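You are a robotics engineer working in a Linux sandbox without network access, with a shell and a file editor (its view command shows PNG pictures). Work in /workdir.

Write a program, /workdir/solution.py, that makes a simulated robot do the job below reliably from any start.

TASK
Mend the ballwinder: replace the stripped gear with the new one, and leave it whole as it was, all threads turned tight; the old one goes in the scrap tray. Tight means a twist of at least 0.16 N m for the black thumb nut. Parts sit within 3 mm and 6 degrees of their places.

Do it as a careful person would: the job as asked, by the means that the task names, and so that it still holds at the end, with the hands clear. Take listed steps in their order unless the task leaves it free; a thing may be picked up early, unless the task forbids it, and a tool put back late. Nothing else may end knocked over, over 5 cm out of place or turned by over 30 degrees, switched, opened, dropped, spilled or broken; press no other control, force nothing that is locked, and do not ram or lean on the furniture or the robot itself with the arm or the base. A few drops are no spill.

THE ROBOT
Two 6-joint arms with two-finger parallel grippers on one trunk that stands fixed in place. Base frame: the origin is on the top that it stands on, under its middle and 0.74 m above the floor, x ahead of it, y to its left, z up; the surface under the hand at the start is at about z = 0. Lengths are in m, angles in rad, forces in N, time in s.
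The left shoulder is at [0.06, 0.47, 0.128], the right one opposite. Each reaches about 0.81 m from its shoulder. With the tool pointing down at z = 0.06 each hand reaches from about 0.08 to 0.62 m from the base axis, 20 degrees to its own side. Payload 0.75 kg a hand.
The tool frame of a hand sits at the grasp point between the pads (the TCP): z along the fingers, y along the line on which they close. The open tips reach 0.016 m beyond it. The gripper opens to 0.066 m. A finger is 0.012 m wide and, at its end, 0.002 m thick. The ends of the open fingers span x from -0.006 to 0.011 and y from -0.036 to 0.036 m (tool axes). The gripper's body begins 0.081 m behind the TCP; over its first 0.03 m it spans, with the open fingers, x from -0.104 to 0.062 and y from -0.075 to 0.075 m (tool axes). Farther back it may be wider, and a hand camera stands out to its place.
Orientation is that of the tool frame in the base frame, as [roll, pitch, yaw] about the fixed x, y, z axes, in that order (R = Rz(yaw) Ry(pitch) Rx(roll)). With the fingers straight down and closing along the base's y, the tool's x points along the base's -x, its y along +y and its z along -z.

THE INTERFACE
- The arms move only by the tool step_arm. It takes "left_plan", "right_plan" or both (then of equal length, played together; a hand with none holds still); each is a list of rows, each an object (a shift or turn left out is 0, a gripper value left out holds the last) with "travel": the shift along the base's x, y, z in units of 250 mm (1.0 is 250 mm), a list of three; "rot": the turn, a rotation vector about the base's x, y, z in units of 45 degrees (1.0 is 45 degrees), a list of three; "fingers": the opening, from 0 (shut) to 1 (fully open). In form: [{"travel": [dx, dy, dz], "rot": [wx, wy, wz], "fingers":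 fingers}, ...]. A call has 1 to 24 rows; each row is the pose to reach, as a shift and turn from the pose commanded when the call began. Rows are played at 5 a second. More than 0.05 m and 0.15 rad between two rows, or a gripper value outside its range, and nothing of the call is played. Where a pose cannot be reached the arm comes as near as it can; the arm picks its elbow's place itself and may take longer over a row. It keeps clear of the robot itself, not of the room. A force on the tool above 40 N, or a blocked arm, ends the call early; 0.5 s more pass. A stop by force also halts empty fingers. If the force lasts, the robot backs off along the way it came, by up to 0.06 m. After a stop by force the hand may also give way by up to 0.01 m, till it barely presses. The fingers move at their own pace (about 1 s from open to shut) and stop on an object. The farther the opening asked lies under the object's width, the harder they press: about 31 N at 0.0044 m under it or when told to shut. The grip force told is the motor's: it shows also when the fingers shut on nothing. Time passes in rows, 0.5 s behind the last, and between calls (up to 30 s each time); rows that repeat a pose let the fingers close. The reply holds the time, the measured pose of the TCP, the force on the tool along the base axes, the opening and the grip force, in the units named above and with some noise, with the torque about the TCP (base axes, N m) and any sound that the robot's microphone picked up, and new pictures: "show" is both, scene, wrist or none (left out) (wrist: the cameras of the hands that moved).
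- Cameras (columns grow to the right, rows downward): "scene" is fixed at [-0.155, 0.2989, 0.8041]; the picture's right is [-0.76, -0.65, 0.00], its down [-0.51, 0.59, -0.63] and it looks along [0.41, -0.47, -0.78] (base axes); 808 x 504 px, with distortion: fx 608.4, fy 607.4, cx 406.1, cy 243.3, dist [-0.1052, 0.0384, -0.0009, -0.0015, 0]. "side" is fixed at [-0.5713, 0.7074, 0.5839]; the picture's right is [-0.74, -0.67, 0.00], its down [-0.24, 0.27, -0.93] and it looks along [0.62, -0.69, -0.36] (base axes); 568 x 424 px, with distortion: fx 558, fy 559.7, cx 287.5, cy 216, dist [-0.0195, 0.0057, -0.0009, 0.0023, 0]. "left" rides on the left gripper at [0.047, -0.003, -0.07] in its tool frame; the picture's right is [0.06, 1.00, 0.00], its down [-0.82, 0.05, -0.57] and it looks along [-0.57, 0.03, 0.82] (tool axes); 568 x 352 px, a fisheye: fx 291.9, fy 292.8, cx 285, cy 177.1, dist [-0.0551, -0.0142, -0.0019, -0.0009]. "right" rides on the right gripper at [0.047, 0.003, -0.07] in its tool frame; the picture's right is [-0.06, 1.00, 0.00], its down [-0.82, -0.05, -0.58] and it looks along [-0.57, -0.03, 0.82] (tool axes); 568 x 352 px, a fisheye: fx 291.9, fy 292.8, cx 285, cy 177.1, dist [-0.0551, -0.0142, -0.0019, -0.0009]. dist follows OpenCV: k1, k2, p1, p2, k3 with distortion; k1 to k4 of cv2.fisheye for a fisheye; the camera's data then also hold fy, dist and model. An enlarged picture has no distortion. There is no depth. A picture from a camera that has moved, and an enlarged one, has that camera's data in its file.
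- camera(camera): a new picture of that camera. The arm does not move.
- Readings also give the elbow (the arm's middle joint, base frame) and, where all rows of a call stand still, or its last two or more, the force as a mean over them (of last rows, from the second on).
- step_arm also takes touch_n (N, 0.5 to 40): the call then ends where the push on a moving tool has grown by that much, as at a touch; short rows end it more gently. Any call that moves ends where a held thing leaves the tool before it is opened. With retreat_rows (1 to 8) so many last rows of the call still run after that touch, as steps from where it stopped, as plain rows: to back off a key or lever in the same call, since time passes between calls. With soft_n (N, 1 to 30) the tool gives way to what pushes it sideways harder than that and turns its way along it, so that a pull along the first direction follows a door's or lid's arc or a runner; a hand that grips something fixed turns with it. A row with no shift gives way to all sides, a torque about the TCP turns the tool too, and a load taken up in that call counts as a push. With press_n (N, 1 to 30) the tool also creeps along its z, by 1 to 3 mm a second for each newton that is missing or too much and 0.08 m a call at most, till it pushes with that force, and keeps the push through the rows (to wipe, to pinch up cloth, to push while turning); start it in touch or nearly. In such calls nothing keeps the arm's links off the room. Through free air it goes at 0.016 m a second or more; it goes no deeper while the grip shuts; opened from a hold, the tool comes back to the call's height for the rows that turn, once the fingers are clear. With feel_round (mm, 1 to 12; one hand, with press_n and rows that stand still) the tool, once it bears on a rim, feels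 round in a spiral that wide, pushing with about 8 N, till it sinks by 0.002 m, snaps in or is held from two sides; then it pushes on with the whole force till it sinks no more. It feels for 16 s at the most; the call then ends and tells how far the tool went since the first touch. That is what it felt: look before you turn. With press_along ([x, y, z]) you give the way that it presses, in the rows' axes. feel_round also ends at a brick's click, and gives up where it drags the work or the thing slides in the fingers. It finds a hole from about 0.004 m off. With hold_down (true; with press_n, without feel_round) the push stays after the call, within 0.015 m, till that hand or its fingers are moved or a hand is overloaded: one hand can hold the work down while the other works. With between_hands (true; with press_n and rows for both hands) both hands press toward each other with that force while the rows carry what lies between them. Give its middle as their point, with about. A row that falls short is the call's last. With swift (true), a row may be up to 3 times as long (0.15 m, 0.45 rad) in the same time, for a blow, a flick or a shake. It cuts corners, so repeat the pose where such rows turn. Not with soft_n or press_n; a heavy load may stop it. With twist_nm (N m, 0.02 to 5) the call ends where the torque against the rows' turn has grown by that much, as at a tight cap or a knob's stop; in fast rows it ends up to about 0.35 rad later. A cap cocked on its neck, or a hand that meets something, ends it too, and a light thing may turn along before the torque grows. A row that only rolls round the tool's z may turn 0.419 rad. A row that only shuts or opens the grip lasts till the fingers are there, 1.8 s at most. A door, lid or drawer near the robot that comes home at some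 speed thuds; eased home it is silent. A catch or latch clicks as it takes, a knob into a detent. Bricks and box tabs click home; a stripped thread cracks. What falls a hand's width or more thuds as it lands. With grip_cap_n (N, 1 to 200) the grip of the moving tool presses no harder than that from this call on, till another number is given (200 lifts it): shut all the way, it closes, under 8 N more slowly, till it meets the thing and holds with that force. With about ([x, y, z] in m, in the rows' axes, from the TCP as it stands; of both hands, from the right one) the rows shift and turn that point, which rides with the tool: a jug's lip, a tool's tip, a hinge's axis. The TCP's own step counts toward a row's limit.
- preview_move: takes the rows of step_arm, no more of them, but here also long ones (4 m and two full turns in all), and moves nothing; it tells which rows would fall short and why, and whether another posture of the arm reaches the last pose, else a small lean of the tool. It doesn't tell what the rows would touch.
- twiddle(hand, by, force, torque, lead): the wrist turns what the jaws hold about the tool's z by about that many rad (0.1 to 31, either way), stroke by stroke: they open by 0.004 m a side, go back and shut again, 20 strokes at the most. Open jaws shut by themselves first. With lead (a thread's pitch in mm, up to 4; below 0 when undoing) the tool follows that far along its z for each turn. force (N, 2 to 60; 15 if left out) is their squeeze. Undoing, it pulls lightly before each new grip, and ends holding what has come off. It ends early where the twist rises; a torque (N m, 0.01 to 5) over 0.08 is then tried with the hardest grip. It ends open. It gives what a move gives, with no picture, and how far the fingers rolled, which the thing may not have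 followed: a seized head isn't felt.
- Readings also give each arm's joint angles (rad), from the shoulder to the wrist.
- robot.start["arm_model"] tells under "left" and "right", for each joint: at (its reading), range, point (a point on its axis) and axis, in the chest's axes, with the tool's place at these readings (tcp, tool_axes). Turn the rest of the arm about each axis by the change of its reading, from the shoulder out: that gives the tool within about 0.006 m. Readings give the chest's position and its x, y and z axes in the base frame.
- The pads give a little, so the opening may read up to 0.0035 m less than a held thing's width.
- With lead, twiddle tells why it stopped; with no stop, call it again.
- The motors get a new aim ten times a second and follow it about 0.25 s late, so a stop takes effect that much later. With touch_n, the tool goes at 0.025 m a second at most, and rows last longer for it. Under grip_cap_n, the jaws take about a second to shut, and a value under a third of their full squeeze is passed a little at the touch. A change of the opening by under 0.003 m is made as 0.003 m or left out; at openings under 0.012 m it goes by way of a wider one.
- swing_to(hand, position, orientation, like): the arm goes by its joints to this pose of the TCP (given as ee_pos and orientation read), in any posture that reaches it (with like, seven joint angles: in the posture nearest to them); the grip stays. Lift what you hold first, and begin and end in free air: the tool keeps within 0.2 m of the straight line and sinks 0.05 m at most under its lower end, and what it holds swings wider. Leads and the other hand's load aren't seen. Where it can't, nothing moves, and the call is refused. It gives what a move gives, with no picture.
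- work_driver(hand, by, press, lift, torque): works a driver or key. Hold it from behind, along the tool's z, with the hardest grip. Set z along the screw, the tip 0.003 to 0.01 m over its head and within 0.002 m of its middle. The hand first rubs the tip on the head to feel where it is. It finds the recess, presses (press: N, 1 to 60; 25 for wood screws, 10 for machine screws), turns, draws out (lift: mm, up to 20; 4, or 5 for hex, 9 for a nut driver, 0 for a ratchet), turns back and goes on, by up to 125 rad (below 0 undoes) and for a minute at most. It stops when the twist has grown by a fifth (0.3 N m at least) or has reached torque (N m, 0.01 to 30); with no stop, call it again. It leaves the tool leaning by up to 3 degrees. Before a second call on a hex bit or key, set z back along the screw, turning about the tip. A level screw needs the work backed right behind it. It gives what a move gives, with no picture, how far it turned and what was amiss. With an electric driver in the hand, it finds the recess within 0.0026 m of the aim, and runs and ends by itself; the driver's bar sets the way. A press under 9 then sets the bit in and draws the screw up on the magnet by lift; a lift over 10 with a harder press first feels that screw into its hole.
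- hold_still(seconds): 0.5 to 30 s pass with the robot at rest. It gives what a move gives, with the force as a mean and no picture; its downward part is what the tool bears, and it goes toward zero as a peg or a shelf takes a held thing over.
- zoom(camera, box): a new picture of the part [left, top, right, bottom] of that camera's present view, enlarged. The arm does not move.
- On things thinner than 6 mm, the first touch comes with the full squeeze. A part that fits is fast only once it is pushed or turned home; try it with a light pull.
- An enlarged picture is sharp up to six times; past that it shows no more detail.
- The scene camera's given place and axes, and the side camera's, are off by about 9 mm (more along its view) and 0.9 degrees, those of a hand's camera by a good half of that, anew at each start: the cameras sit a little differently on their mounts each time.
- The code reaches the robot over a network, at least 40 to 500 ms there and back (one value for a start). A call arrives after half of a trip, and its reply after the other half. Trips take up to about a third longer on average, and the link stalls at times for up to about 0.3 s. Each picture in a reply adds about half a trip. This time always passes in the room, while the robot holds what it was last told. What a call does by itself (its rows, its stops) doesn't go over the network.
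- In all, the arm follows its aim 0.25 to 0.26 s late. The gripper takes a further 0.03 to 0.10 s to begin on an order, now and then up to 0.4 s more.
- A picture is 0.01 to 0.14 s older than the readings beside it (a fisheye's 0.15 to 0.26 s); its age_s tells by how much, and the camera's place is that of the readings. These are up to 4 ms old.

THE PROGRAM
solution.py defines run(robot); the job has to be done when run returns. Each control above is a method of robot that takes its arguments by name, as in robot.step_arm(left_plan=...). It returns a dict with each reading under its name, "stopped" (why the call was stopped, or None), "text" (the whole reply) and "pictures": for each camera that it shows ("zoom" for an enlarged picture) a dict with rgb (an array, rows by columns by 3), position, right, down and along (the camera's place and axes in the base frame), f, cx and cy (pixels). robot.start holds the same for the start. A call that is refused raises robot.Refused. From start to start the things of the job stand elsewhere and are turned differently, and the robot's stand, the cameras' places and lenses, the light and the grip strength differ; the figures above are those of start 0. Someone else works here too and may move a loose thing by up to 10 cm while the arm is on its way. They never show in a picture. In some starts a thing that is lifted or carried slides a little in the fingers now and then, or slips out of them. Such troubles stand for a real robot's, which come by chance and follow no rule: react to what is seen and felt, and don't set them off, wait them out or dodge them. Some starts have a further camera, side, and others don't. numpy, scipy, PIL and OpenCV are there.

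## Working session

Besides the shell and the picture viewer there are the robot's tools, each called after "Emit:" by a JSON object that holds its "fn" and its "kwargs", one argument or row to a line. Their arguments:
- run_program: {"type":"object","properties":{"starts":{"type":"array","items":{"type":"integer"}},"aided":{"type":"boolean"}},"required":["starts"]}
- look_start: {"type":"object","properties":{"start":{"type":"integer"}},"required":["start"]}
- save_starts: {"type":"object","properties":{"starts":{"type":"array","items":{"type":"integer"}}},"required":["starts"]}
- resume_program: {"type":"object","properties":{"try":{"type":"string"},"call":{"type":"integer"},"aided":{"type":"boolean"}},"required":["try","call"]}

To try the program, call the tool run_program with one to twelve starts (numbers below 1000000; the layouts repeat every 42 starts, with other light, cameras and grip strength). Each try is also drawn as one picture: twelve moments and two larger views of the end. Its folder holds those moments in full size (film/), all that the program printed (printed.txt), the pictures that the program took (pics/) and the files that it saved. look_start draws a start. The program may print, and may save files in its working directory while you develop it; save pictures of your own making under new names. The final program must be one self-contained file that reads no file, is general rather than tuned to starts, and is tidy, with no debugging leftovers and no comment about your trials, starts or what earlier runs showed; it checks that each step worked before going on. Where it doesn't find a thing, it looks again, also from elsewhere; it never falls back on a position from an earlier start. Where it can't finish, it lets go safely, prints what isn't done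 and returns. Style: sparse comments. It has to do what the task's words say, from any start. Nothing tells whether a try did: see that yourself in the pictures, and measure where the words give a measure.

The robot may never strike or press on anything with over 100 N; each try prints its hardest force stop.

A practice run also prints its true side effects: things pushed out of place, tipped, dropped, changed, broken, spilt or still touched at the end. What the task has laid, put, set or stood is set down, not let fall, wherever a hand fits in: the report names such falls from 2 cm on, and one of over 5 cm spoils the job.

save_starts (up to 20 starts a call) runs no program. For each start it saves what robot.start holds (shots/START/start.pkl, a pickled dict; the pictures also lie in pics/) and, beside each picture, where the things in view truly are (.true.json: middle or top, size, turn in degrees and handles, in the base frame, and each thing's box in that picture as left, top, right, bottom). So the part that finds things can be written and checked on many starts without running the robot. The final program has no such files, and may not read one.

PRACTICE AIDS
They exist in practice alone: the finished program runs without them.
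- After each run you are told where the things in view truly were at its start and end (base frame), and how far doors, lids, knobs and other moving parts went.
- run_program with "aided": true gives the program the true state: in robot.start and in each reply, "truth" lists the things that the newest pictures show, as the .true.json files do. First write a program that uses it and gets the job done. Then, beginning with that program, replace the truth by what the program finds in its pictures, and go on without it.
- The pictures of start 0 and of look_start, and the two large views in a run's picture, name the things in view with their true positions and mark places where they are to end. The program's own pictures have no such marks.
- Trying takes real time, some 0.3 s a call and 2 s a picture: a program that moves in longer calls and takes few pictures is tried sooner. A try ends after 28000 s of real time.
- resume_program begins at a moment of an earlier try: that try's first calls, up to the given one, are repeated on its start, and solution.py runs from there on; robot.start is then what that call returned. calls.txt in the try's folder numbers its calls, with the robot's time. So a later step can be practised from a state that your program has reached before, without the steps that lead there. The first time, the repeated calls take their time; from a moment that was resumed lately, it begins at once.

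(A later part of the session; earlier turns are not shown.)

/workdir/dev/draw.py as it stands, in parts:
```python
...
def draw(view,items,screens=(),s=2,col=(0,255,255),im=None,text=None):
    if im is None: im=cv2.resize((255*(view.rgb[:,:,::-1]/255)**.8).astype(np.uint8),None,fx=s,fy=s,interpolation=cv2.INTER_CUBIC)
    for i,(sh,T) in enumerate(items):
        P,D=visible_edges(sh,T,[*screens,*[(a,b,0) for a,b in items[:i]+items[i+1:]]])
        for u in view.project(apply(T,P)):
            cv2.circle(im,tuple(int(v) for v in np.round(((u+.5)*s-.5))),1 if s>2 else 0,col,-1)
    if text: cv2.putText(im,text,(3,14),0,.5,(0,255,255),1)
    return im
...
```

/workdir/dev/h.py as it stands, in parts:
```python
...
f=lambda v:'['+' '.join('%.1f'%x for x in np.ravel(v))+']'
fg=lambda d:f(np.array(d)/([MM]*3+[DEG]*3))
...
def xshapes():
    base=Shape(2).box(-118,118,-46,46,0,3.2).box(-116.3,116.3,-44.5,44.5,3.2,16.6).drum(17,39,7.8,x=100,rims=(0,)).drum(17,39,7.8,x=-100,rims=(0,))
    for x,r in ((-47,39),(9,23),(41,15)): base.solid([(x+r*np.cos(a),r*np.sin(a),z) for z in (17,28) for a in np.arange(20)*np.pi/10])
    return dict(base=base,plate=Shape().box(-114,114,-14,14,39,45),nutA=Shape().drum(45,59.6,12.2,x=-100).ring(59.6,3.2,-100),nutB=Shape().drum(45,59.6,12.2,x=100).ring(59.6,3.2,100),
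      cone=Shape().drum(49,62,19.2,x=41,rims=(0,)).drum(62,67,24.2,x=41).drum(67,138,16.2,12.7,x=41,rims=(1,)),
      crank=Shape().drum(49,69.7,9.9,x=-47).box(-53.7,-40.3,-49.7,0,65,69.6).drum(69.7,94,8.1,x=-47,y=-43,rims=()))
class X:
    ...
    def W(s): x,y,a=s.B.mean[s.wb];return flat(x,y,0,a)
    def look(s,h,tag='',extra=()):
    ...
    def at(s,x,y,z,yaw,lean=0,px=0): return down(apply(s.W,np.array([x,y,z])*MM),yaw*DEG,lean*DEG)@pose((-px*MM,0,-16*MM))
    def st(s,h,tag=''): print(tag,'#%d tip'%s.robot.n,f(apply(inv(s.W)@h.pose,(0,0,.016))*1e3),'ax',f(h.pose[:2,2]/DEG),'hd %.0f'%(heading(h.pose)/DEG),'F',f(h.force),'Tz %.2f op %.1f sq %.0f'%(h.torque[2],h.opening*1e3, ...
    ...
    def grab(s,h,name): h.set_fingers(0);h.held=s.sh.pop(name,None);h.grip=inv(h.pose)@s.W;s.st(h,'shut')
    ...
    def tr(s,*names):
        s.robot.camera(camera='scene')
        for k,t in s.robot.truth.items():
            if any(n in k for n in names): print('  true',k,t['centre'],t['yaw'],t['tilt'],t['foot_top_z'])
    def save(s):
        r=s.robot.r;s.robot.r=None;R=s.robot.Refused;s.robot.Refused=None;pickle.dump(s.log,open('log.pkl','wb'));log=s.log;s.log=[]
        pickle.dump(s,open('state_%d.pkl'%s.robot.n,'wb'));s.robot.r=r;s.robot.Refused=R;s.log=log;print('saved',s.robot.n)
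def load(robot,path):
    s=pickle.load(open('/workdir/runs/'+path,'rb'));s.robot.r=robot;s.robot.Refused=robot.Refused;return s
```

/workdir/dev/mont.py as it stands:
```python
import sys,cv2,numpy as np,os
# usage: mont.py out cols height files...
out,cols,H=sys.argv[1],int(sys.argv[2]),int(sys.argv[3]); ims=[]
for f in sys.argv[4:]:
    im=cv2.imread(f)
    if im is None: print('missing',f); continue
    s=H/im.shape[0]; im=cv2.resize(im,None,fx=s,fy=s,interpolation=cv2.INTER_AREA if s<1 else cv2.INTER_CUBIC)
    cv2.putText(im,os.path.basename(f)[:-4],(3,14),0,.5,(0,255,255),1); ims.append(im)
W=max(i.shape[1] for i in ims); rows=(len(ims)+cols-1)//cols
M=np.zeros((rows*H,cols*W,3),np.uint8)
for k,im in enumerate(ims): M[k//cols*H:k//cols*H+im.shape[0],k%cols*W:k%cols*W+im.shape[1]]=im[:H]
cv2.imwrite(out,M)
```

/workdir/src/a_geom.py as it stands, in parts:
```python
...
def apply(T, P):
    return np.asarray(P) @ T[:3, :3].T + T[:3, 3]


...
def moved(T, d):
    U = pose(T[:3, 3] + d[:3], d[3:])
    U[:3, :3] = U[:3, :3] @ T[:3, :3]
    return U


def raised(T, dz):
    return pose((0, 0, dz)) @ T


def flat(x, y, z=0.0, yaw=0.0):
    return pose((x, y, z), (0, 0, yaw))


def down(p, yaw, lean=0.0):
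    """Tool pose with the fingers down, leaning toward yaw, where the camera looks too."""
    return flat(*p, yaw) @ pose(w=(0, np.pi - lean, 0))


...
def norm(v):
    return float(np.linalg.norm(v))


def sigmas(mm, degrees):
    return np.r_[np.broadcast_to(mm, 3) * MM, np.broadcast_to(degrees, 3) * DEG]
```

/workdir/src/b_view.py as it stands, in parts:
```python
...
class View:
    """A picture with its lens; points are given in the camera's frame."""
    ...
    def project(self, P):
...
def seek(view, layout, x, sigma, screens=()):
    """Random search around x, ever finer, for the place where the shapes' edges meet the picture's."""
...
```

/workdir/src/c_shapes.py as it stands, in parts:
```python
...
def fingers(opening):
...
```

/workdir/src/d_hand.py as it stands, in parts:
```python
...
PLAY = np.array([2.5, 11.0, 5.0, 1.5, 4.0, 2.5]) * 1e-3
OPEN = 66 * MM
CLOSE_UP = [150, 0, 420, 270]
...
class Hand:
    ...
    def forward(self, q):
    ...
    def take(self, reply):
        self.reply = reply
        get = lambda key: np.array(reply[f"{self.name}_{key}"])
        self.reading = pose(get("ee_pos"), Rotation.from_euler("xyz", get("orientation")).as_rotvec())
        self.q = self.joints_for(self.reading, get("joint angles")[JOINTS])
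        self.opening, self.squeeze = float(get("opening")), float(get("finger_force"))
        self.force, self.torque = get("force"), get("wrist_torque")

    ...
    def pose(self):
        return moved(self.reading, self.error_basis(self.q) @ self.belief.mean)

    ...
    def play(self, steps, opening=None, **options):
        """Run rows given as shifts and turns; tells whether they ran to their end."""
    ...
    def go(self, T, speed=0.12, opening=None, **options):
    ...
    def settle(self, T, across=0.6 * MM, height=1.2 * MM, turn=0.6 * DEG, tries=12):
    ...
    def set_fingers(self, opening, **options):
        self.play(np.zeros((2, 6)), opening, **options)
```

View /workdir/dev/a.png

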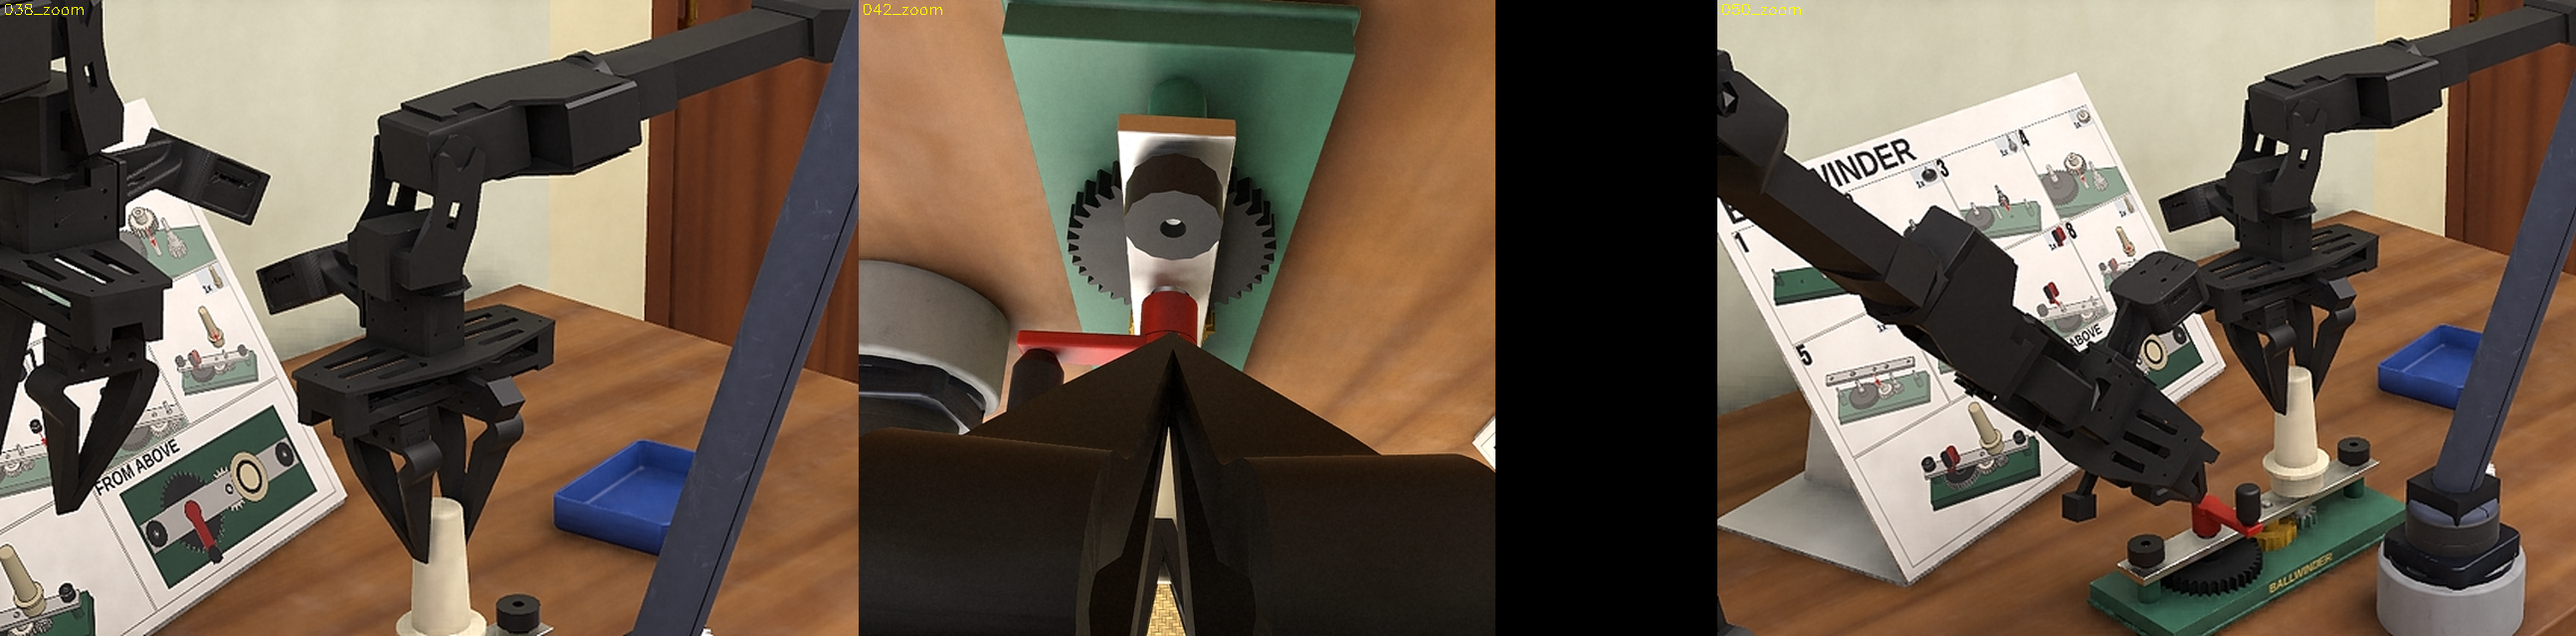

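View /workdir/runs/009_start0/film.png

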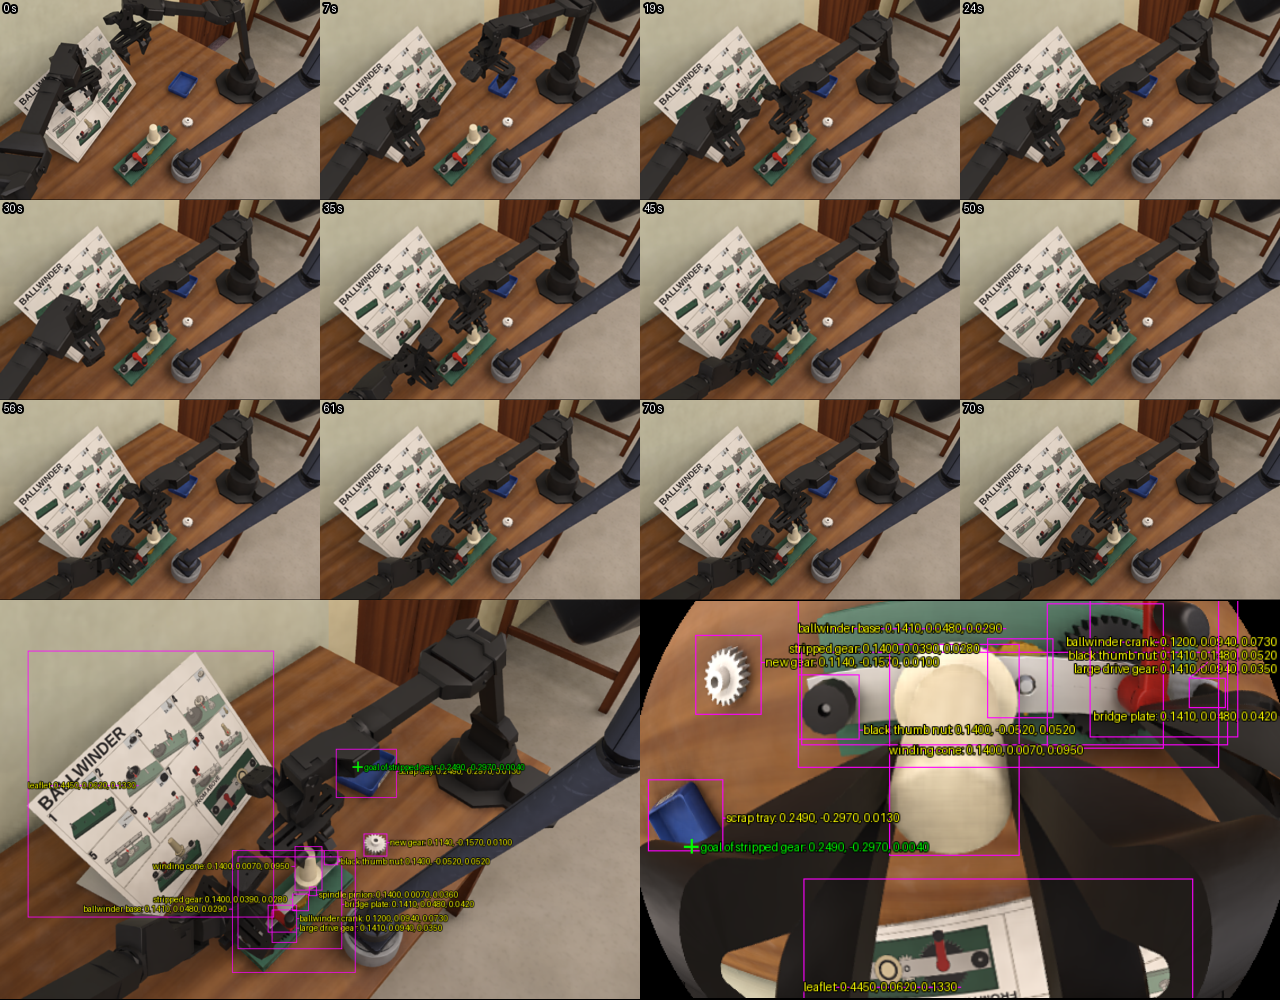

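```bash
cd /workdir && cat >> src/d_hand.py <<'E'

    def give(self, force):
        """The change of command that makes the resting tool push harder by this force."""
        J = self.forward(self.q)[1]
        return J @ (J[:3].T @ force / STIFFNESS)
E
sed -i 's/^OPEN = 66/STIFFNESS = np.array([60, 280, 240, 100, 200, 50.0])\nOPEN = 66/' src/d_hand.py
cat >> dev/h.py <<'E'
def hold(s,h,T,op):
    h.go(raised(T,.03),opening=op);s.look(h);s.settle(h,raised(T,.006),across=.001,height=.002,turn=.03,tries=5);s.st(h,'above')
    h.go(raised(T,-.008),touch_n=5,speed=.01);s.st(h,'touch')
    for i in range(2): h.play([h.give([0,0,-8])]);s.st(h,'push')
def pull(s,h,o):
    z=h.pose[2,3]
    for i in range(12):
        h.play([[0,0,.004,0,0,0]]);s.st(h,'pull')
        if h.pose[2,3]>z+.018: break
    o.take(h.reply);s.st(o,'    other')
def grip(s,h,T,name,up=.04,op=.045):
    h.go(raised(T,up),opening=op);s.look(h);s.settle(h,T,tries=4);s.look(h);s.settle(h,T,height=.002,tries=6)
    if name: s.grab(h,name)
def put(s,h,T,op=.045,up=.06):
    T=T@inv(h.grip);h.go(raised(T,h.pose[2,3]-T[2,3]));s.settle(h,raised(T,.008),across=.002,height=.002,tries=3);s.st(h,'over');s.look(h)
    h.go(raised(T,-.012),touch_n=5,speed=.01);s.st(h,'touch');print('   dz',f(gap(T,h.pose)[2]*1e3));h.set_fingers(op);h.held=None;s.st(h,'open');s.look(h);h.go(raised(h.pose,up))
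E
cat > solution.py <<'E'
import sys; sys.path.insert(0,'/workdir/dev')
from h import *
def run(robot):
    s=X(robot,flat(.14,.05,0,-np.pi/2));L,R=s.H['left'],s.H['right']
    L.go(down((.17,.22,.22),-np.pi/2));R.go(down((.17,-.12,.22),np.pi/2));s.look(R);s.look(L)
    grip(s,R,s.at(41,0,110,0,px=3),'cone')
    hold(s,L,s.at(-47,0,70,-90,20,px=9),0);pull(s,R,L);s.tr('cone','pinion','base')
    L.play([L.give([0,0,16])]);L.go(s.at(-70,0,120,-90,20),opening=.04)
    R.go(raised(R.pose,.01));put(s,R,pose((.08,-.14,-.049))@s.W);R.go(down((.16,-.1,.18),np.pi/2))
    L.go(s.at(-47,0,110,-179));grip(s,L,s.at(-47,0,52,-179.9,px=3),'crank',.03,.04)
    hold(s,R,s.at(38,0,45,90,20,px=9),.018);pull(s,L,R);s.tr('crank','large','base')
    R.play([R.give([0,0,16])]);R.go(s.at(90,0,110,90,10),opening=.04)
    L.go(raised(L.pose,.01));s.look(L);s.robot.zoom(camera='side',box=[200,250,290,330]);s.save()
    put(s,L,s.W@flat(-.148,.03,-.049,np.pi/2)@pose((.047,0,0)),.04,.09);s.tr('crank','cone');L.go(down((.15,.25,.15),-np.pi/2))
    grip(s,R,s.at(100,0,49,90),None,.035,.04);s.save()
    for i in range(8):
        t=time.time();R.take(s.robot.twiddle(hand='right',by=-31,lead=-1));s.st(R,'tw %.0f'%(time.time()-t));s.tr('nut0')
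        if R.opening<.04: break
    s.look(R);s.tr('base');s.save()
E
```

```text
(no output)
```

Emit:
{"fn": "run_program", "kwargs": {
  "starts": [0],
  "aided": true
}}

```text
start 0: the program ran to its end; ended at 456 s after 163 calls; force stops 2, the hardest at 49 N; side effects: wool bridge is still touched; wool nut is still touched; picture: runs/010_start0/film.png
truly, at the start (base frame, m): large drive gear middle [0.14, 0.097, 0.035], turned -90.0 degrees; spindle pinion middle [0.14, 0.009, 0.035], turned -90.0 degrees; new gear middle [0.114, -0.157, 0.01], turned -24.0 degrees; bridge plate middle [0.14, 0.05, 0.042], turned -90.0 degrees; black thumb nut middle [0.14, 0.15, 0.052], turned -90.0 degrees; black thumb nut middle [0.14, -0.05, 0.052], turned -90.0 degrees; ballwinder crank middle [0.119, 0.097, 0.073], turned -90.0 degrees; winding cone middle [0.14, 0.009, 0.094], turned -90.0 degrees; stripped gear middle [0.14, 0.041, 0.028], turned -90.0 degrees; scrap tray top [0.249, -0.297, 0.004], turned -79.0 degrees; leaflet middle [0.445, 0.062, 0.133], turned -74.0 degrees; ballwinder base middle [0.14, 0.05, 0.029], turned -90.0 degrees; scrap tray middle [0.249, -0.297, 0.013], turned -79.0 degrees
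truly, at the end (base frame, m): large drive gear middle [0.139, 0.079, 0.035], turned -92.0 degrees; spindle pinion middle [0.137, -0.008, 0.035], turned -86.0 degrees; new gear middle [0.114, -0.157, 0.01], turned -24.0 degrees; bridge plate middle [0.138, 0.033, 0.042], turned -90.0 degrees; black thumb nut middle [0.139, 0.133, 0.053], turned -90.0 degrees; black thumb nut middle [0.137, -0.067, 0.056], turned -5.0 degrees; ballwinder crank middle [0.118, 0.079, 0.073], turned -88.0 degrees; winding cone middle [0.217, -0.135, 0.045], turned -89.0 degrees; stripped gear middle [0.138, 0.024, 0.028], turned -91.0 degrees; scrap tray top [0.249, -0.297, 0.004], turned -79.0 degrees; ballwinder base middle [0.138, 0.033, 0.029], turned -91.0 degrees; scrap tray middle [0.249, -0.297, 0.013], turned -79.0 degrees; leaflet middle [0.445, 0.062, 0.133], turned -74.0 degrees
 tip [-44.3 -3.6 68.5] ax [-0.0 -1.8] hd 180 F [0.9 -3.1 0.9] Tz -0.01 op 0.0 sq 22
    other #112 tip [69.3 8.6 94.6] ax [-0.8 13.2] hd 91 F [-0.3 -1.6 -0.1] Tz -0.01 op 18.3 sq 0
  true large drive gear [0.139, 0.079, 0.035] -91.0 0 [0.007, 0.063]
  true ballwinder crank [0.118, 0.079, 0.073] -88.0 0 [0.049, 0.097]
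  true ballwinder base [0.138, 0.033, 0.029] -90.0 0 [0.0, 0.057]
   #114 step_arm: the left wrist leant on something, up to 6 N
look 119  [-0.1 -0.1 -0.4 -0.2 -0.2 -0.0] [0.1 0.1 0.0] [1119 1899] W [-48.5 -4.2 86.1]
saved 120
settle True 2 [-0.2 -1.5 1.4 -0.2 0.0 -0.2]
over #123 tip [-146.1 36.1 22.9] ax [2.5 0.6] hd -90 F [-0.1 0.3 -1.8] Tz 0.02 op 0.0 sq 22
look 126  [2.0 -1.4 0.1 -0.1 -0.2 0.6] [-1.1 -0.3 0.3] [122 124] W [-142.6 39.1 39.9]
touch #127 tip [-144.9 36.4 3.3] ax [2.2 0.5] hd -91 F [1.0 0.0 1.9] Tz 0.00 op 0.0 sq 22
   dz [-13.1]
open #128 tip [-144.5 36.6 3.3] ax [2.3 0.4] hd -91 F [0.1 -0.4 2.9] Tz -0.01 op 40.0 sq 0
look 131  [-0.1 9.3 1.5 0.2 0.4 0.1] [-0.7 -1.2 0.1] [320 446] W [-154.7 36.5 20.8]
  true ballwinder crank [0.118, 0.079, 0.073] -88.0 0 [0.049, 0.097]
  true winding cone [0.217, -0.135, 0.045] -89.0 0 [0.0, 0.09]
look 138  [1.0 6.0 -0.5 -0.8 0.1 0.3] [0.6 -3.0 0.1] [1421 1716] W [93.6 0.3 104.0]
settle False 4 [0.6 0.9 2.2 0.4 -0.2 -0.1]
look 145  [-0.5 -0.4 0.1 -0.1 0.1 0.2] [0.2 0.0 -0.1] [1064 1337] W [99.6 -2.0 63.0]
settle False 6 [-0.2 0.9 1.2 0.0 0.2 -0.1]
saved 151
   #152 twiddle: fingers rolled: -3.421 / strokes: 5
tw 108 #152 tip [99.2 -0.3 45.9] ax [0.5 -0.1] hd -133 F [-0.2 1.9 0.2] Tz -0.02 op 65.8 sq 0
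  true black thumb nut0 [0.137, -0.067, 0.053] 107.0 0 [0.046, 0.061]
   #154 twiddle: fingers rolled: -7.61 / strokes: 4
tw 118 #154 tip [100.8 -0.8 46.3] ax [2.0 -0.2] hd -103 F [0.1 0.1 -0.9] Tz -0.04 op 66.0 sq 0
  true black thumb nut0 [0.137, -0.067, 0.054] 145.0 0 [0.047, 0.062]
   #156 twiddle: fingers rolled: -10.647 / strokes: 4
tw 108 #156 tip [97.0 1.5 46.9] ax [2.4 0.2] hd -124 F [0.5 3.7 0.8] Tz -0.01 op 66.0 sq 0
  true black thumb nut0 [0.137, -0.067, 0.056] 27.0 0 [0.048, 0.063]
   #158 twiddle: fingers rolled: 0.0 / strokes: 0 / stopped: the grip shut on nothing
tw 45 #158 tip [97.7 -2.0 44.8] ax [1.6 -1.3] hd 64 F [-1.6 -5.2 3.1] Tz 0.18 op 28.6 sq 14
  true black thumb nut0 [0.137, -0.067, 0.056] 12.0 0 [0.048, 0.063]
look 162  [0.2 0.8 -0.7 0.0 -0.1 0.2] [-0.1 -0.3 -0.2] [595 959] W [100.0 -2.7 60.5]
  true ballwinder base [0.138, 0.033, 0.029] -91.0 0 [0.0, 0.057]
saved 163
```

```bash
cd /workdir && head -c 5000 runs/010_start0/printed.txt
```

```text
look 5  [8.4 -3.6 3.9 -2.4 -2.1 0.5] [-0.2 -0.1 -0.1] [2439 3364] W [173.5 39.1 225.5]
look 8  [7.8 3.3 2.8 3.9 -4.2 -3.9] [-0.2 0.1 0.2] [2620 3346] W [-172.1 39.1 227.8]
look 12  [-1.8 0.0 -1.6 0.4 -0.1 -0.1] [0.0 0.2 -0.0] [1884 2472] W [41.2 -0.3 159.6]
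settle True 3 [-0.3 0.1 1.1 0.1 -0.1 0.2]
look 18  [-0.4 0.0 -0.4 0.0 -0.0 0.1] [0.1 -0.0 -0.0] [1517 2119] W [41.5 2.9 124.2]
settle True 0 [0.1 0.3 1.8 0.2 -0.1 0.1]
shut #19 tip [41.6 3.2 108.2] ax [0.0 -0.1] hd -0 F [1.2 5.7 8.5] Tz 0.02 op 26.4 sq 31
   #20 step_arm: left hand out of reach, approached as far as the arm can: row 8 (row 8: the arm would meet the other arm; short by 0.013 m and 0.035 rad) / the right wrist leant on something, up to 15 N
   #21 hold_still: the right wrist leant on something, up to 15 N
look 23  [1.0 1.4 -5.5 -0.2 0.3 -0.3] [-0.1 -0.1 -0.0] [ 832 1054] W [-68.0 8.3 125.2]
   #24 step_arm: left hand out of reach, approached as far as the arm can: row 1 (row 1: the arm would meet the other arm; short by 0.006 m and 0.017 rad) / the right wrist leant on something, up to 15 N
   #25 step_arm: left hand out of reach, approached as far as the arm can: row 1 (row 1: the arm would meet the other arm; short by 0.005 m and 0.017 rad) / the right wrist leant on something, up to 14 N
   #26 step_arm: left hand out of reach, approached as far as the arm can: row 1 (row 1: the arm would meet the other arm; short by 0.006 m and 0.0 rad) / the right wrist leant on something, up to 14 N
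   #27 step_arm: left hand out of reach, approached as far as the arm can: row 1 (row 1: the arm would meet the other arm; short by 0.007 m and 0.0 rad) / the right wrist leant on something, up to 14 N
   #28 step_arm: left hand out of reach, approached as far as the arm can: row 1 (row 1: the arm would meet the other arm; short by 0.006 m and 0.0 rad) / the right wrist leant on something, up to 14 N
settle False 5 [-8.3 -23.8 -31.1 -3.2 0.5 0.7]
above #28 tip [-63.3 8.5 109.9] ax [0.3 -16.6] hd -91 F [0.9 12.9 6.4] Tz -0.12 op 0.0 sq 24
   #29 step_arm: left hand out of reach, approached as far as the arm can: row 3 (row 3: the arm would meet the other arm; short by 0.004 m and 0.0 rad) / the right wrist leant on something, up to 14 N
   #30 step_arm: left hand out of reach, approached as far as the arm can: row 2 (row 2: the arm would meet the other arm; short by 0.003 m and 0.0 rad) / the right wrist leant on something, up to 14 N
   #31 step_arm: left hand out of reach, approached as far as the arm can: row 2 (row 2: the arm would meet the other arm; short by 0.004 m and 0.0 rad) / the right wrist leant on something, up to 14 N
   #32 step_arm: left hand out of reach, approached as far as the arm can: row 3 (row 3: the arm would meet the other arm; short by 0.006 m and 0.0 rad) / the right wrist leant on something, up to 13 N
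   #33 step_arm: left hand out of reach, approached as far as the arm can: row 3 (row 3: the arm would meet the other arm; short by 0.004 m and 0.0 rad) / the right wrist leant on something, up to 13 N
   #34 step_arm: left hand out of reach, approached as far as the arm can: row 3 (row 3: the arm would meet the other arm; short by 0.004 m and 0.0 rad) / the right wrist leant on something, up to 14 N
   #35 step_arm: left hand out of reach, approached as far as the arm can: row 3 (row 3: the arm would meet the other arm; short by 0.003 m and 0.0 rad) / the right wrist leant on something, up to 16 N
   #36 step_arm: left hand out of reach, approached as far as the arm can: row 3 (row 3: the arm would meet the other arm; short by 0.005 m and 0.0 rad) / the right wrist leant on something, up to 13 N
   #37 step_arm: left hand out of reach, approached as far as the arm can: row 4 (row 4: the arm would meet the other arm; short by 0.003 m and 0.0 rad) / the right wrist leant on something, up to 13 N / stopped in row 4 (left hand): the force on the tool changed by as much as was asked; the commanded pose now lies on the row's line, as far along as the tool got
touch #37 tip [-60.5 8.5 105.7] ax [0.3 -17.5] hd -90 F [1.0 -0.4 -0.1] Tz -0.01 op 0.0 sq 24
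push #38 tip [-62.1 7.6 104.1] ax [0.1 -17.1] hd -90 F [-0.9 -0.4 1.8] Tz 0.01 op 0.0 sq 23
push #39 tip [-66.7 6.5 96.2] ax [-0.2 -15.8] hd -90 F [0.2 -1.4 1.2] Tz 0.00 op 0.0 sq 23
pull #40 tip [42.6 4.0 108.7] ax [-0.2 -0.1] hd -0 F [-0.7 -0.5 -5.0] Tz 0.00 op 26.4 sq 31
pull #41 tip [42.9 4.0 109.3] ax [-0.3 -0.2] hd -0 F [-0.9 -4.4 -12.6] Tz -0.03 op 26.4 sq 31
pull #42 tip [43.5 3.8 109.4] ax [-0.4 -0.8] hd -0 F [-2.3 -6.0 -16.0] Tz -0.03 op 26.4 sq 31
pull #43 tip [45.0 3.3 110.3] ax [-0.4 -1.3] hd -0 F [-1.5 -6.5 -18.9] Tz -0.05 op 26.4 sq 32
pull #44 tip [45.6 3.1 113.3] ax [-0.5 -1.6] hd -0 F [-1.5 -7.0 -19.1] Tz -0.04 op 26.4 sq 31
pull #45 tip [47.2 3.0 116.0] ax [-0.5 -2.1] hd -0 F [-2.4 -8.5 -20.7] Tz -0.03 op 26.4 sq 31
pull #46 tip [48.0 3.0 116.8] ax [-0.6 -2.5] hd -0 F [-3.0 -10.3 -24.0] Tz 0.01 op 26.4 sq 31
pull #47 tip [49.0 2.6 117.9] ax [-0.6 -2.9] hd -0 F [-2.0 -1
```

```bash
cd /workdir; tail -c +5000 runs/010_start0/printed.txt | cut -c1-130 | grep -v 'out of reach' | head -32; python3 dev/mont.py dev/a.png 3 500 runs/010_start0/film/*0[5-9]* $(ls runs/010_start0/pics/*right.png | tail -1); ls runs/010_start0/film
```

```text
10.6 -27.5] Tz 0.03 op 26.4 sq 31
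pull #48 tip [49.3 2.5 119.5] ax [-0.7 -3.3] hd -0 F [-2.4 -11.3 -30.3] Tz 0.06 op 26.4 sq 31
pull #49 tip [50.3 2.2 121.0] ax [-0.8 -3.6] hd -0 F [-2.9 -13.2 -30.5] Tz 0.05 op 26.4 sq 31
   #50 step_arm: heard: pop
pull #50 tip [50.9 2.0 124.3] ax [-0.8 -4.1] hd -0 F [-3.1 -20.0 -19.6] Tz 0.02 op 26.4 sq 31
pull #51 tip [50.4 4.4 130.9] ax [-0.8 -4.0] hd -1 F [-1.3 -12.4 -21.9] Tz 0.08 op 26.4 sq 31
    other #51 tip [-63.2 8.9 106.3] ax [0.2 -17.6] hd -90 F [0.0 7.9 15.9] Tz -0.15 op 0.0 sq 24
  true spindle pinion [0.138, -0.009, 0.035] -86.0 0 [0.007, 0.063]
  true winding cone [0.141, -0.002, 0.116] -90.0 5 [0.068, 0.163]
  true ballwinder base [0.138, 0.032, 0.029] -90.0 0 [0.0, 0.057]
settle False 3 [1.6 1.8 3.0 0.3 -0.2 -0.1]
over #59 tip [183.5 81.4 64.2] ax [-0.2 -0.5] hd -0 F [-2.3 -4.1 -1.4] Tz -0.01 op 26.4 sq 32
look 62  [0.2 5.4 1.8 0.8 -0.0 -0.6] [-0.4 -0.8 -0.4] [130 236] W [176.6 83.6 82.3]
   #63 step_arm: stopped in row 6 (right hand): the force on the tool changed by as much as was asked; the commanded pose now lies
touch #63 tip [176.0 83.8 65.3] ax [-0.2 0.1] hd -1 F [-3.1 -5.6 -0.1] Tz -0.05 op 26.4 sq 31
   dz [6.0]
open #64 tip [175.8 84.1 65.3] ax [-0.1 -0.0] hd -0 F [-2.7 -3.5 0.2] Tz 0.00 op 45.3 sq 0
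look 67  [-0.1 0.1 0.1 0.0 -0.0 -0.0] [0.0 -0.1 0.0] [122 232] W [175.7 84.0 81.3]
look 74  [-1.3 7.5 -4.4 0.7 -1.1 0.3] [-0.4 -1.6 0.2] [1150 2266] W [-52.4 -4.3 93.5]
   #75 step_arm: stopped in row 5 (left hand): the force on the tool passed its limit at 49 N (the readings are from after the sto
settle False 1 [1.0 0.1 -14.3 0.2 0.4 0.5]
look 78  [-0.0 0.9 -0.5 -0.2 -0.3 -0.1] [0.0 -0.4 0.0] [1176 2148] W [-49.4 -3.6 82.0]
   #81 step_arm: stopped in row 2 (left hand): the force on the tool passed its limit at 48 N (the readings are from after the sto
settle False 3 [0.3 3.2 -12.5 1.5 0.1 0.1]
shut #82 tip [-41.1 -3.5 65.3] ax [0.3 -2.5] hd 180 F [0.2 -7.2 0.2] Tz -0.05 op 17.6 sq 31
   #84 hold_still: the left wrist leant on something, up to 10 N
look 86  [0.6 2.9 -0.1 1.3 0.0 0.6] [0.1 -0.7 -0.2] [ 616 1037] W [69.1 8.6 121.0]
settle False 5 [-8.4 34.7 -51.9 5.6 -0.4 -1.2]
above #91 tip [65.0 8.5 105.5] ax [-0.7 14.2] hd 91 F [-0.9 -8.8 3.9] Tz 0.10 op 18.3 sq 0
touch #98 tip [64.4 9.5 105.0] ax [-0.5 14.6] hd 91 F [0.2 -1.3 -0.7] Tz -0.03 op 18.3 sq 0
push #99 tip [67.7 8.9 100.5] ax [-0.5 14.0] hd 91 F [-0.3 -1.1 2.3] Tz 0.00 op 18.3 sq 0
push #100 tip [69.0 8.4 96.2] ax [-0.9 13.4] hd 91 F [0.0 -2.1 3.5] Tz 0.03 op 18.3 sq 0
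00_0s.png
01_19s.png
02_35s.png
03_50s.png
04_67s.png
05_85s.png
06_107s.png
07_125s.png
08_230s.png
09_326s.png
10_454s.png
11_456s.png
```

View /workdir/dev/a.png

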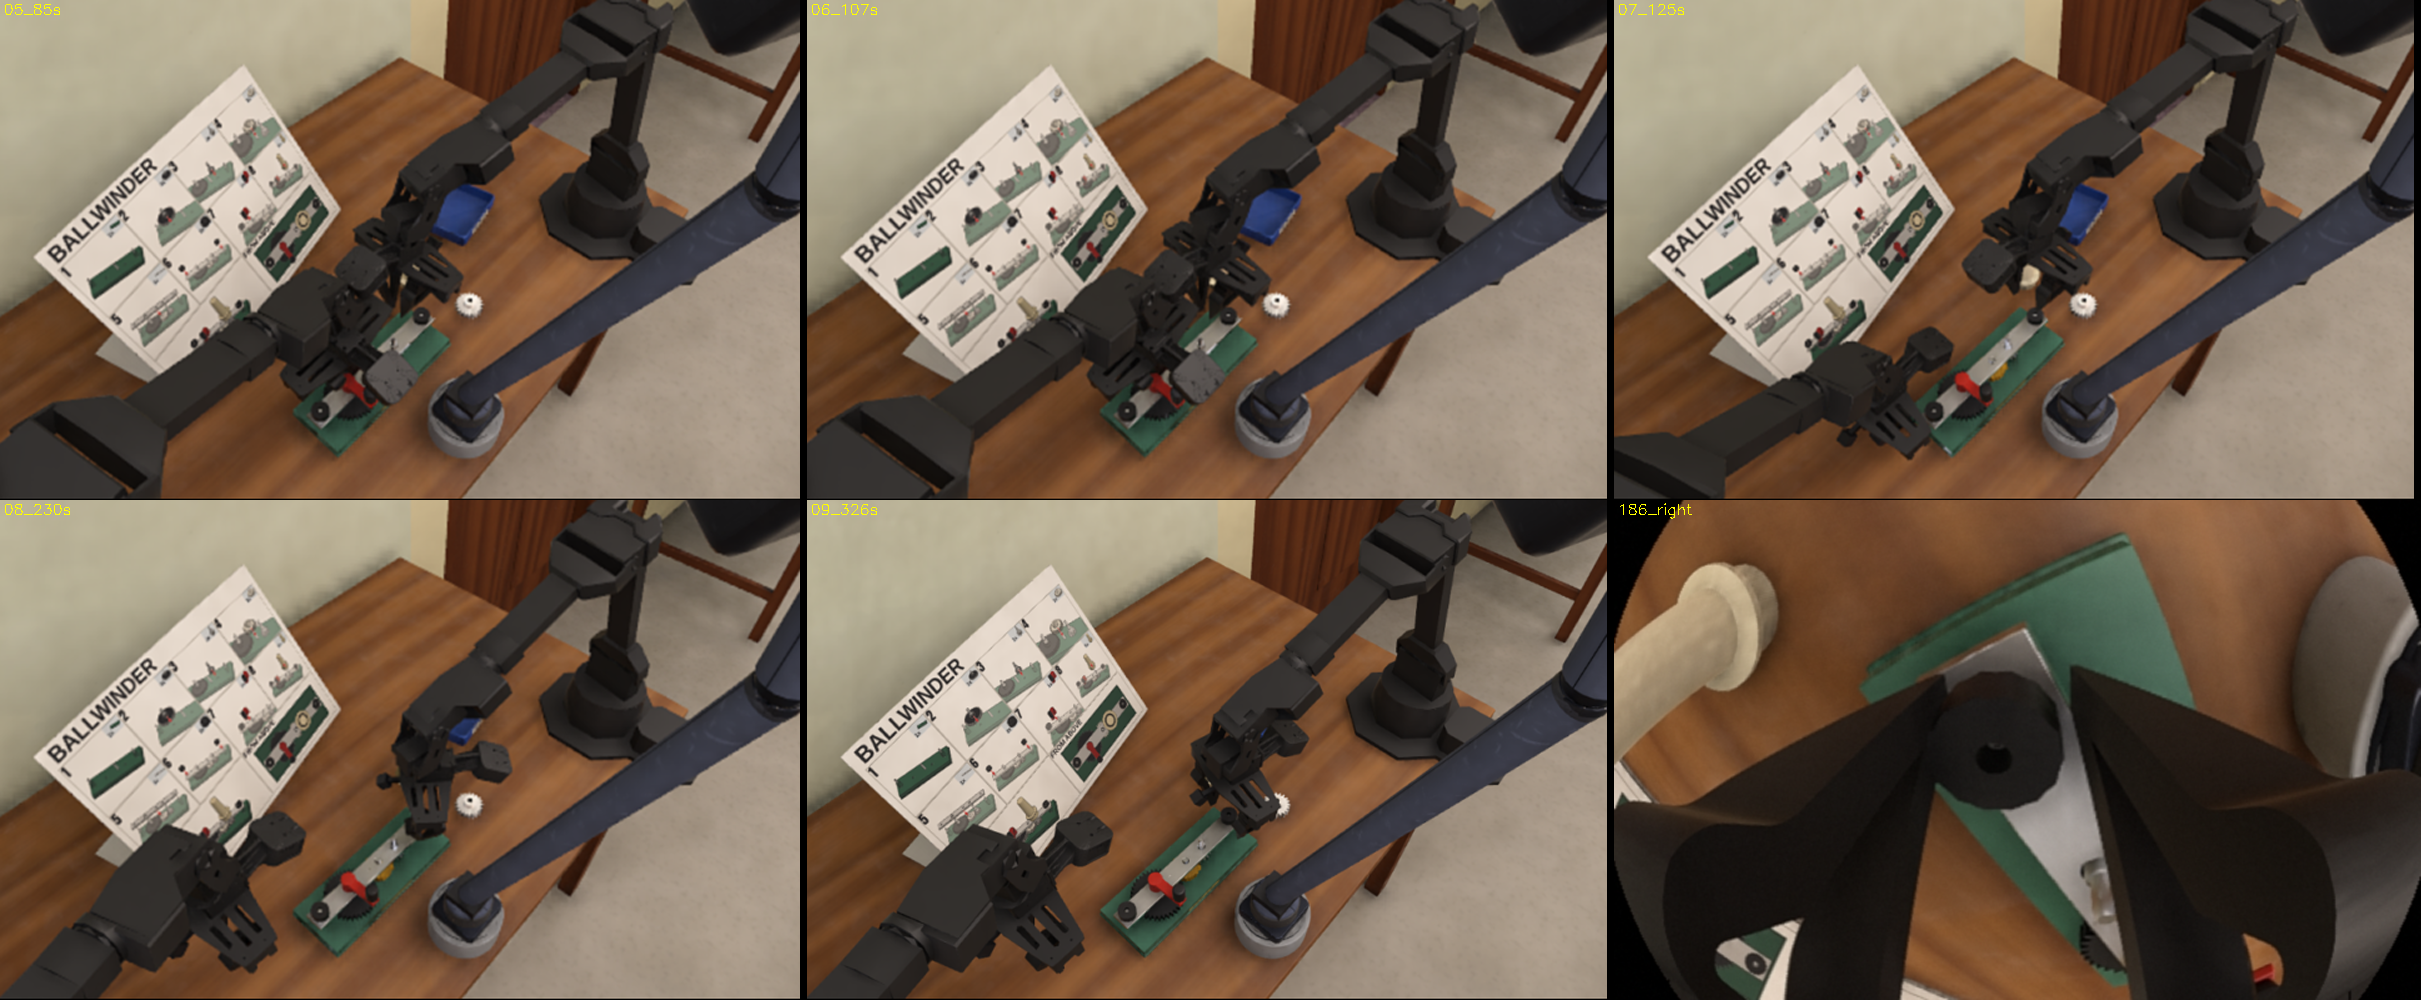

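```bash
cd /workdir && cat > dev/clear.py <<'E'
import sys; sys.path.insert(0,'/workdir/dev')
from h import *
from scipy.spatial import cKDTree
import itertools
def hullpts(c,step=7):
    c=np.array(c,float);P=[]
    for t in ConvexHull(c).simplices:
        a,b,d=c[t];n=int(max(norm(b-a),norm(d-a),norm(d-b))/step)+1
        P+=[a+(b-a)*i/n+(d-a)*j/n for i in range(n+1) for j in range(n+1-i)]
    P=np.array(P);return P[np.unique((P/4).round(),axis=0,return_index=True)[1]]
bx=lambda *a:list(itertools.product(a[:2],a[2:4],a[4:]))
def solids(op):
    return [c/MM for c,_ in fingers(op*MM).solids]+[bx(-28,28,-op/2-33,op/2+33,-81,-54),bx(-24,24,-75,75,-106,-81)+bx(-33,33,-20,20,-106,-81),bx(-36,22,-25,25,-170,-106),bx(-28,28,-28,28,-225,-170),
      [(x,y,z) for y in(-22,22) for x,z in((-63,-113),(-102,-95),(-114,-121),(-75,-140))],[(x,y,z) for y in(-14,14) for x,z in((-35,-108),(-35,-130),(-75,-142),(-65,-125))],bx(40,62,-13,13,-90,-68)]
def cloud(op): return np.vstack([hullpts(c) for c in solids(op)])*MM
def tool(p,hd,lean,dirn,px=3): # body leans toward dirn
    return pose(np.array(p)*MM,np.array([-np.sin(dirn*DEG),np.cos(dirn*DEG),0])*lean*DEG)@down((0,0,0),hd*DEG)@pose((-px*MM,0,-.016))
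if __name__=='__main__':
    import json
    s=pickle.load(open('/workdir/runs/009_start0/state_44.pkl','rb'))
    j=json.load(open('/workdir/runs/009_start0/pics/050_zoom.json'));j['rgb']=cv2.imread('/workdir/runs/009_start0/pics/050_zoom.png')[:,:,::-1];v=View(j)
    sh=xshapes();lay=lambda x:[(a,inv(moved(v.stated,x))@s.W) for a in sh.values()];sg=sigmas(8,.9)
    x=seek(v,lay,np.zeros(6),sg);x,C,q=fit([v],lay,x,sg,centre=np.zeros(6));print(fg(x),q)
    im=draw(v,lay(x),s=2)
    for h in s.H.values():
        for c in solids(h.opening/MM):
            uv=v.project(apply(inv(moved(v.stated,x))@h.pose,np.array(c)*MM))*2;cv2.polylines(im,[cv2.convexHull(uv.astype(np.int32))],True,(0,255,0),1)
    for z in np.arange(0,.4,.02):
        for xx in (0,-.48*max(z-.08,0)): cv2.circle(im,tuple((2*v.project(apply(inv(moved(v.stated,x)),(xx,0,z)))).astype(int).tolist()),3,(0,0,255),-1)
    cv2.imwrite('/workdir/dev/a.png',im)
E
python3 dev/clear.py
```

```text
[-11.8 -0.3 4.1 -0.3 0.1 0.7] [(np.int64(539), np.int64(646)), (np.int64(295), np.int64(374)), (np.int64(108), np.int64(123)), (np.int64(92), np.int64(124)), (np.int64(215), np.int64(338)), (np.int64(158), np.int64(216))]
```

View /workdir/dev/a.png

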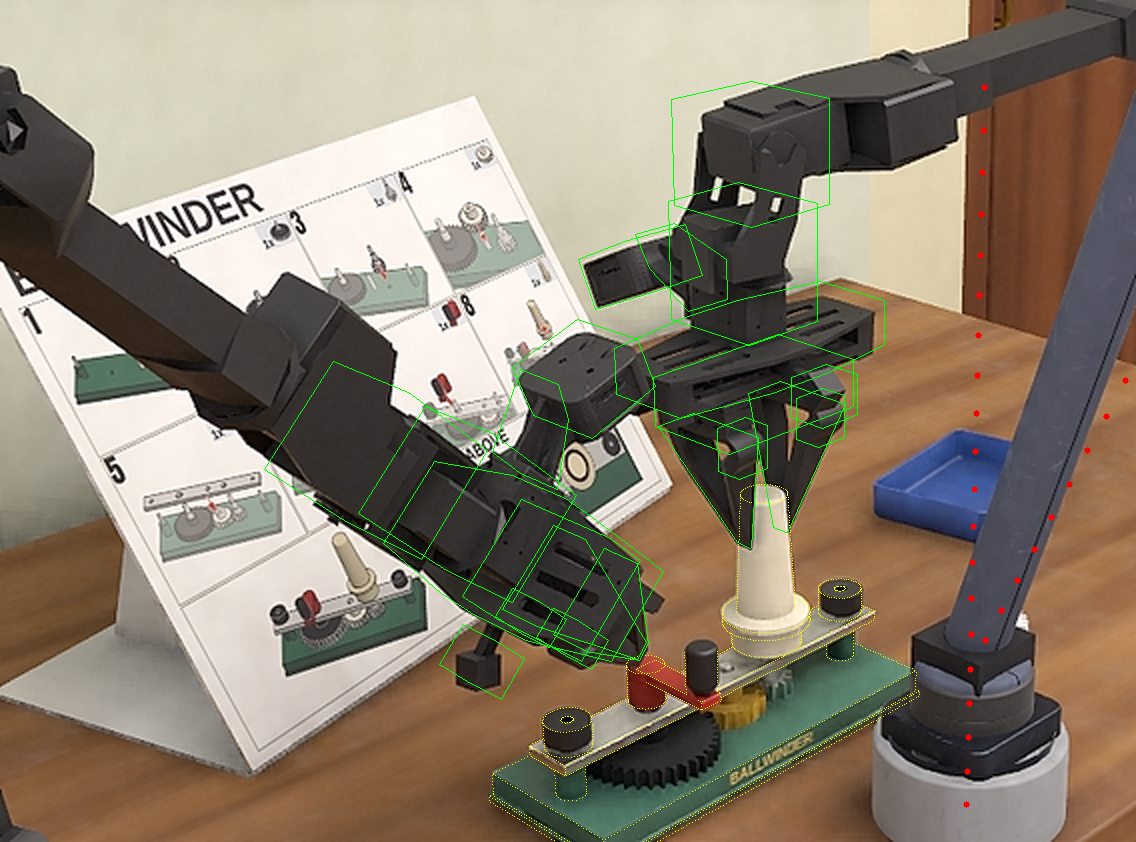

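```bash
cd /workdir && cat > dev/clear2.py <<'E'
from clear import *
cone=hullpts([(41+r*np.cos(a),r*np.sin(a),z) for z,r in((49,24),(68,24),(139,13),(170,13)) for a in np.arange(12)*np.pi/6])*MM
nuts=np.vstack([hullpts(bx(x-12,x+12,-12,12,45,60)) for x in (-100,100)]+[hullpts(bx(-55,-39,-51,-35,65,97))])*MM
tn=cKDTree(nuts)
for name,pp,phs,op,hp,hop,dirn,ex in (('cone',(41,0,112),(90,60,45,20),26,(-47,0,70),0,180,cone),('crank38',(-47,0,53),(-90,),20,(38,0,45),18,0,np.zeros((0,3))),('crank58',(-47,0,53),(-90,),20,(58,0,45),0,0,np.zeros((0,3)))):
    c1,c2=cloud(op),cloud(hop)
    for ph in phs:
        A=apply(tool(pp,ph,0,0),c1);t=cKDTree(np.r_[A,A+[0,0,.025],ex])
        print(name,'puller hd',ph,'; holder hd rel natural -180..150')
        for lean in (0,15,25,35):
            print('  lean',lean,[ '%d/%d'%(t.query(B:=apply(tool(hp,hd+dirn+180,lean,dirn),c2))[0].min()*1e3,tn.query(B)[0].min()*1e3) for hd in range(-180,180,30)])
E
cd dev && python3 clear2.py | tr -d "',"
```

```text
cone puller hd 90 ; holder hd rel natural -180..150
  lean 0 [0/20 0/15 0/15 0/20 0/15 0/15 0/20 0/16 0/17 0/23 0/17 0/16]
  lean 15 [10/19 11/15 0/15 0/20 0/15 0/15 0/19 0/15 0/17 0/23 1/18 9/15]
  lean 25 [18/19 19/17 1/15 0/19 1/17 1/14 0/19 0/17 0/17 1/23 1/20 19/15]
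  lean 35 [31/20 32/20 15/15 15/20 11/20 8/15 0/20 3/19 12/17 15/23 15/23 32/17]
cone puller hd 60 ; holder hd rel natural -180..150
  lean 0 [0/20 0/15 0/15 0/20 0/15 0/15 0/20 0/16 0/17 0/23 0/17 1/16]
  lean 15 [4/19 13/15 8/15 0/20 0/15 1/15 0/19 0/15 3/17 0/23 0/18 10/15]
  lean 25 [19/19 19/17 20/15 0/19 0/17 5/14 1/19 0/17 15/17 1/23 1/20 25/15]
  lean 35 [31/20 32/20 36/15 15/20 12/20 29/15 0/20 2/19 31/17 15/23 14/23 42/17]
cone puller hd 45 ; holder hd rel natural -180..150
  lean 0 [0/20 0/15 0/15 0/20 0/15 0/15 0/20 0/16 0/17 0/23 0/17 1/16]
  lean 15 [6/19 8/15 2/15 0/20 0/15 0/15 0/19 0/15 2/17 1/23 0/18 8/15]
  lean 25 [22/19 24/17 16/15 10/19 7/17 1/14 0/19 0/17 16/17 7/23 11/20 25/15]
  lean 35 [38/20 40/20 33/15 27/20 27/20 17/15 7/20 2/19 33/17 23/23 27/23 43/17]
cone puller hd 20 ; holder hd rel natural -180..150
  lean 0 [1/20 1/15 1/15 0/20 0/15 0/15 0/20 0/16 0/17 0/23 0/17 1/16]
  lean 15 [8/19 19/15 0/15 0/20 5/15 1/15 0/19 0/15 0/17 0/23 6/18 9/15]
  lean 25 [19/19 33/17 6/15 3/19 17/17 0/14 0/19 3/17 2/17 3/23 23/20 23/15]
  lean 35 [36/20 45/20 24/15 22/20 29/20 16/15 5/20 27/19 20/17 22/23 35/23 39/17]
crank38 puller hd -90 ; holder hd rel natural -180..150
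  lean 0 [0/38 0/29 0/26 0/30 0/27 0/31 0/40 0/31 0/27 0/30 0/26 0/29]
  lean 15 [0/28 1/19 0/16 0/20 0/17 0/22 0/32 0/22 0/17 0/20 0/16 0/19]
  lean 25 [0/21 0/11 0/7 0/12 0/9 1/14 0/23 1/14 0/9 0/12 0/7 0/11]
  lean 35 [10/13 11/3 4/0 4/3 1/0 6/8 1/15 1/8 1/0 4/3 4/0 11/3]
crank58 puller hd -90 ; holder hd rel natural -180..150
  lean 0 [0/19 1/16 0/16 0/20 0/16 0/17 0/20 0/17 0/16 0/20 0/16 1/16]
  lean 15 [0/12 1/8 0/8 1/12 0/9 0/9 0/14 0/9 0/9 0/12 0/8 2/8]
  lean 25 [12/7 14/3 3/3 3/7 0/3 4/4 1/9 0/4 0/3 3/7 3/3 14/3]
  lean 35 [29/1 31/0 23/1 24/1 21/0 16/1 7/4 12/1 21/0 24/1 23/1 31/0]
```

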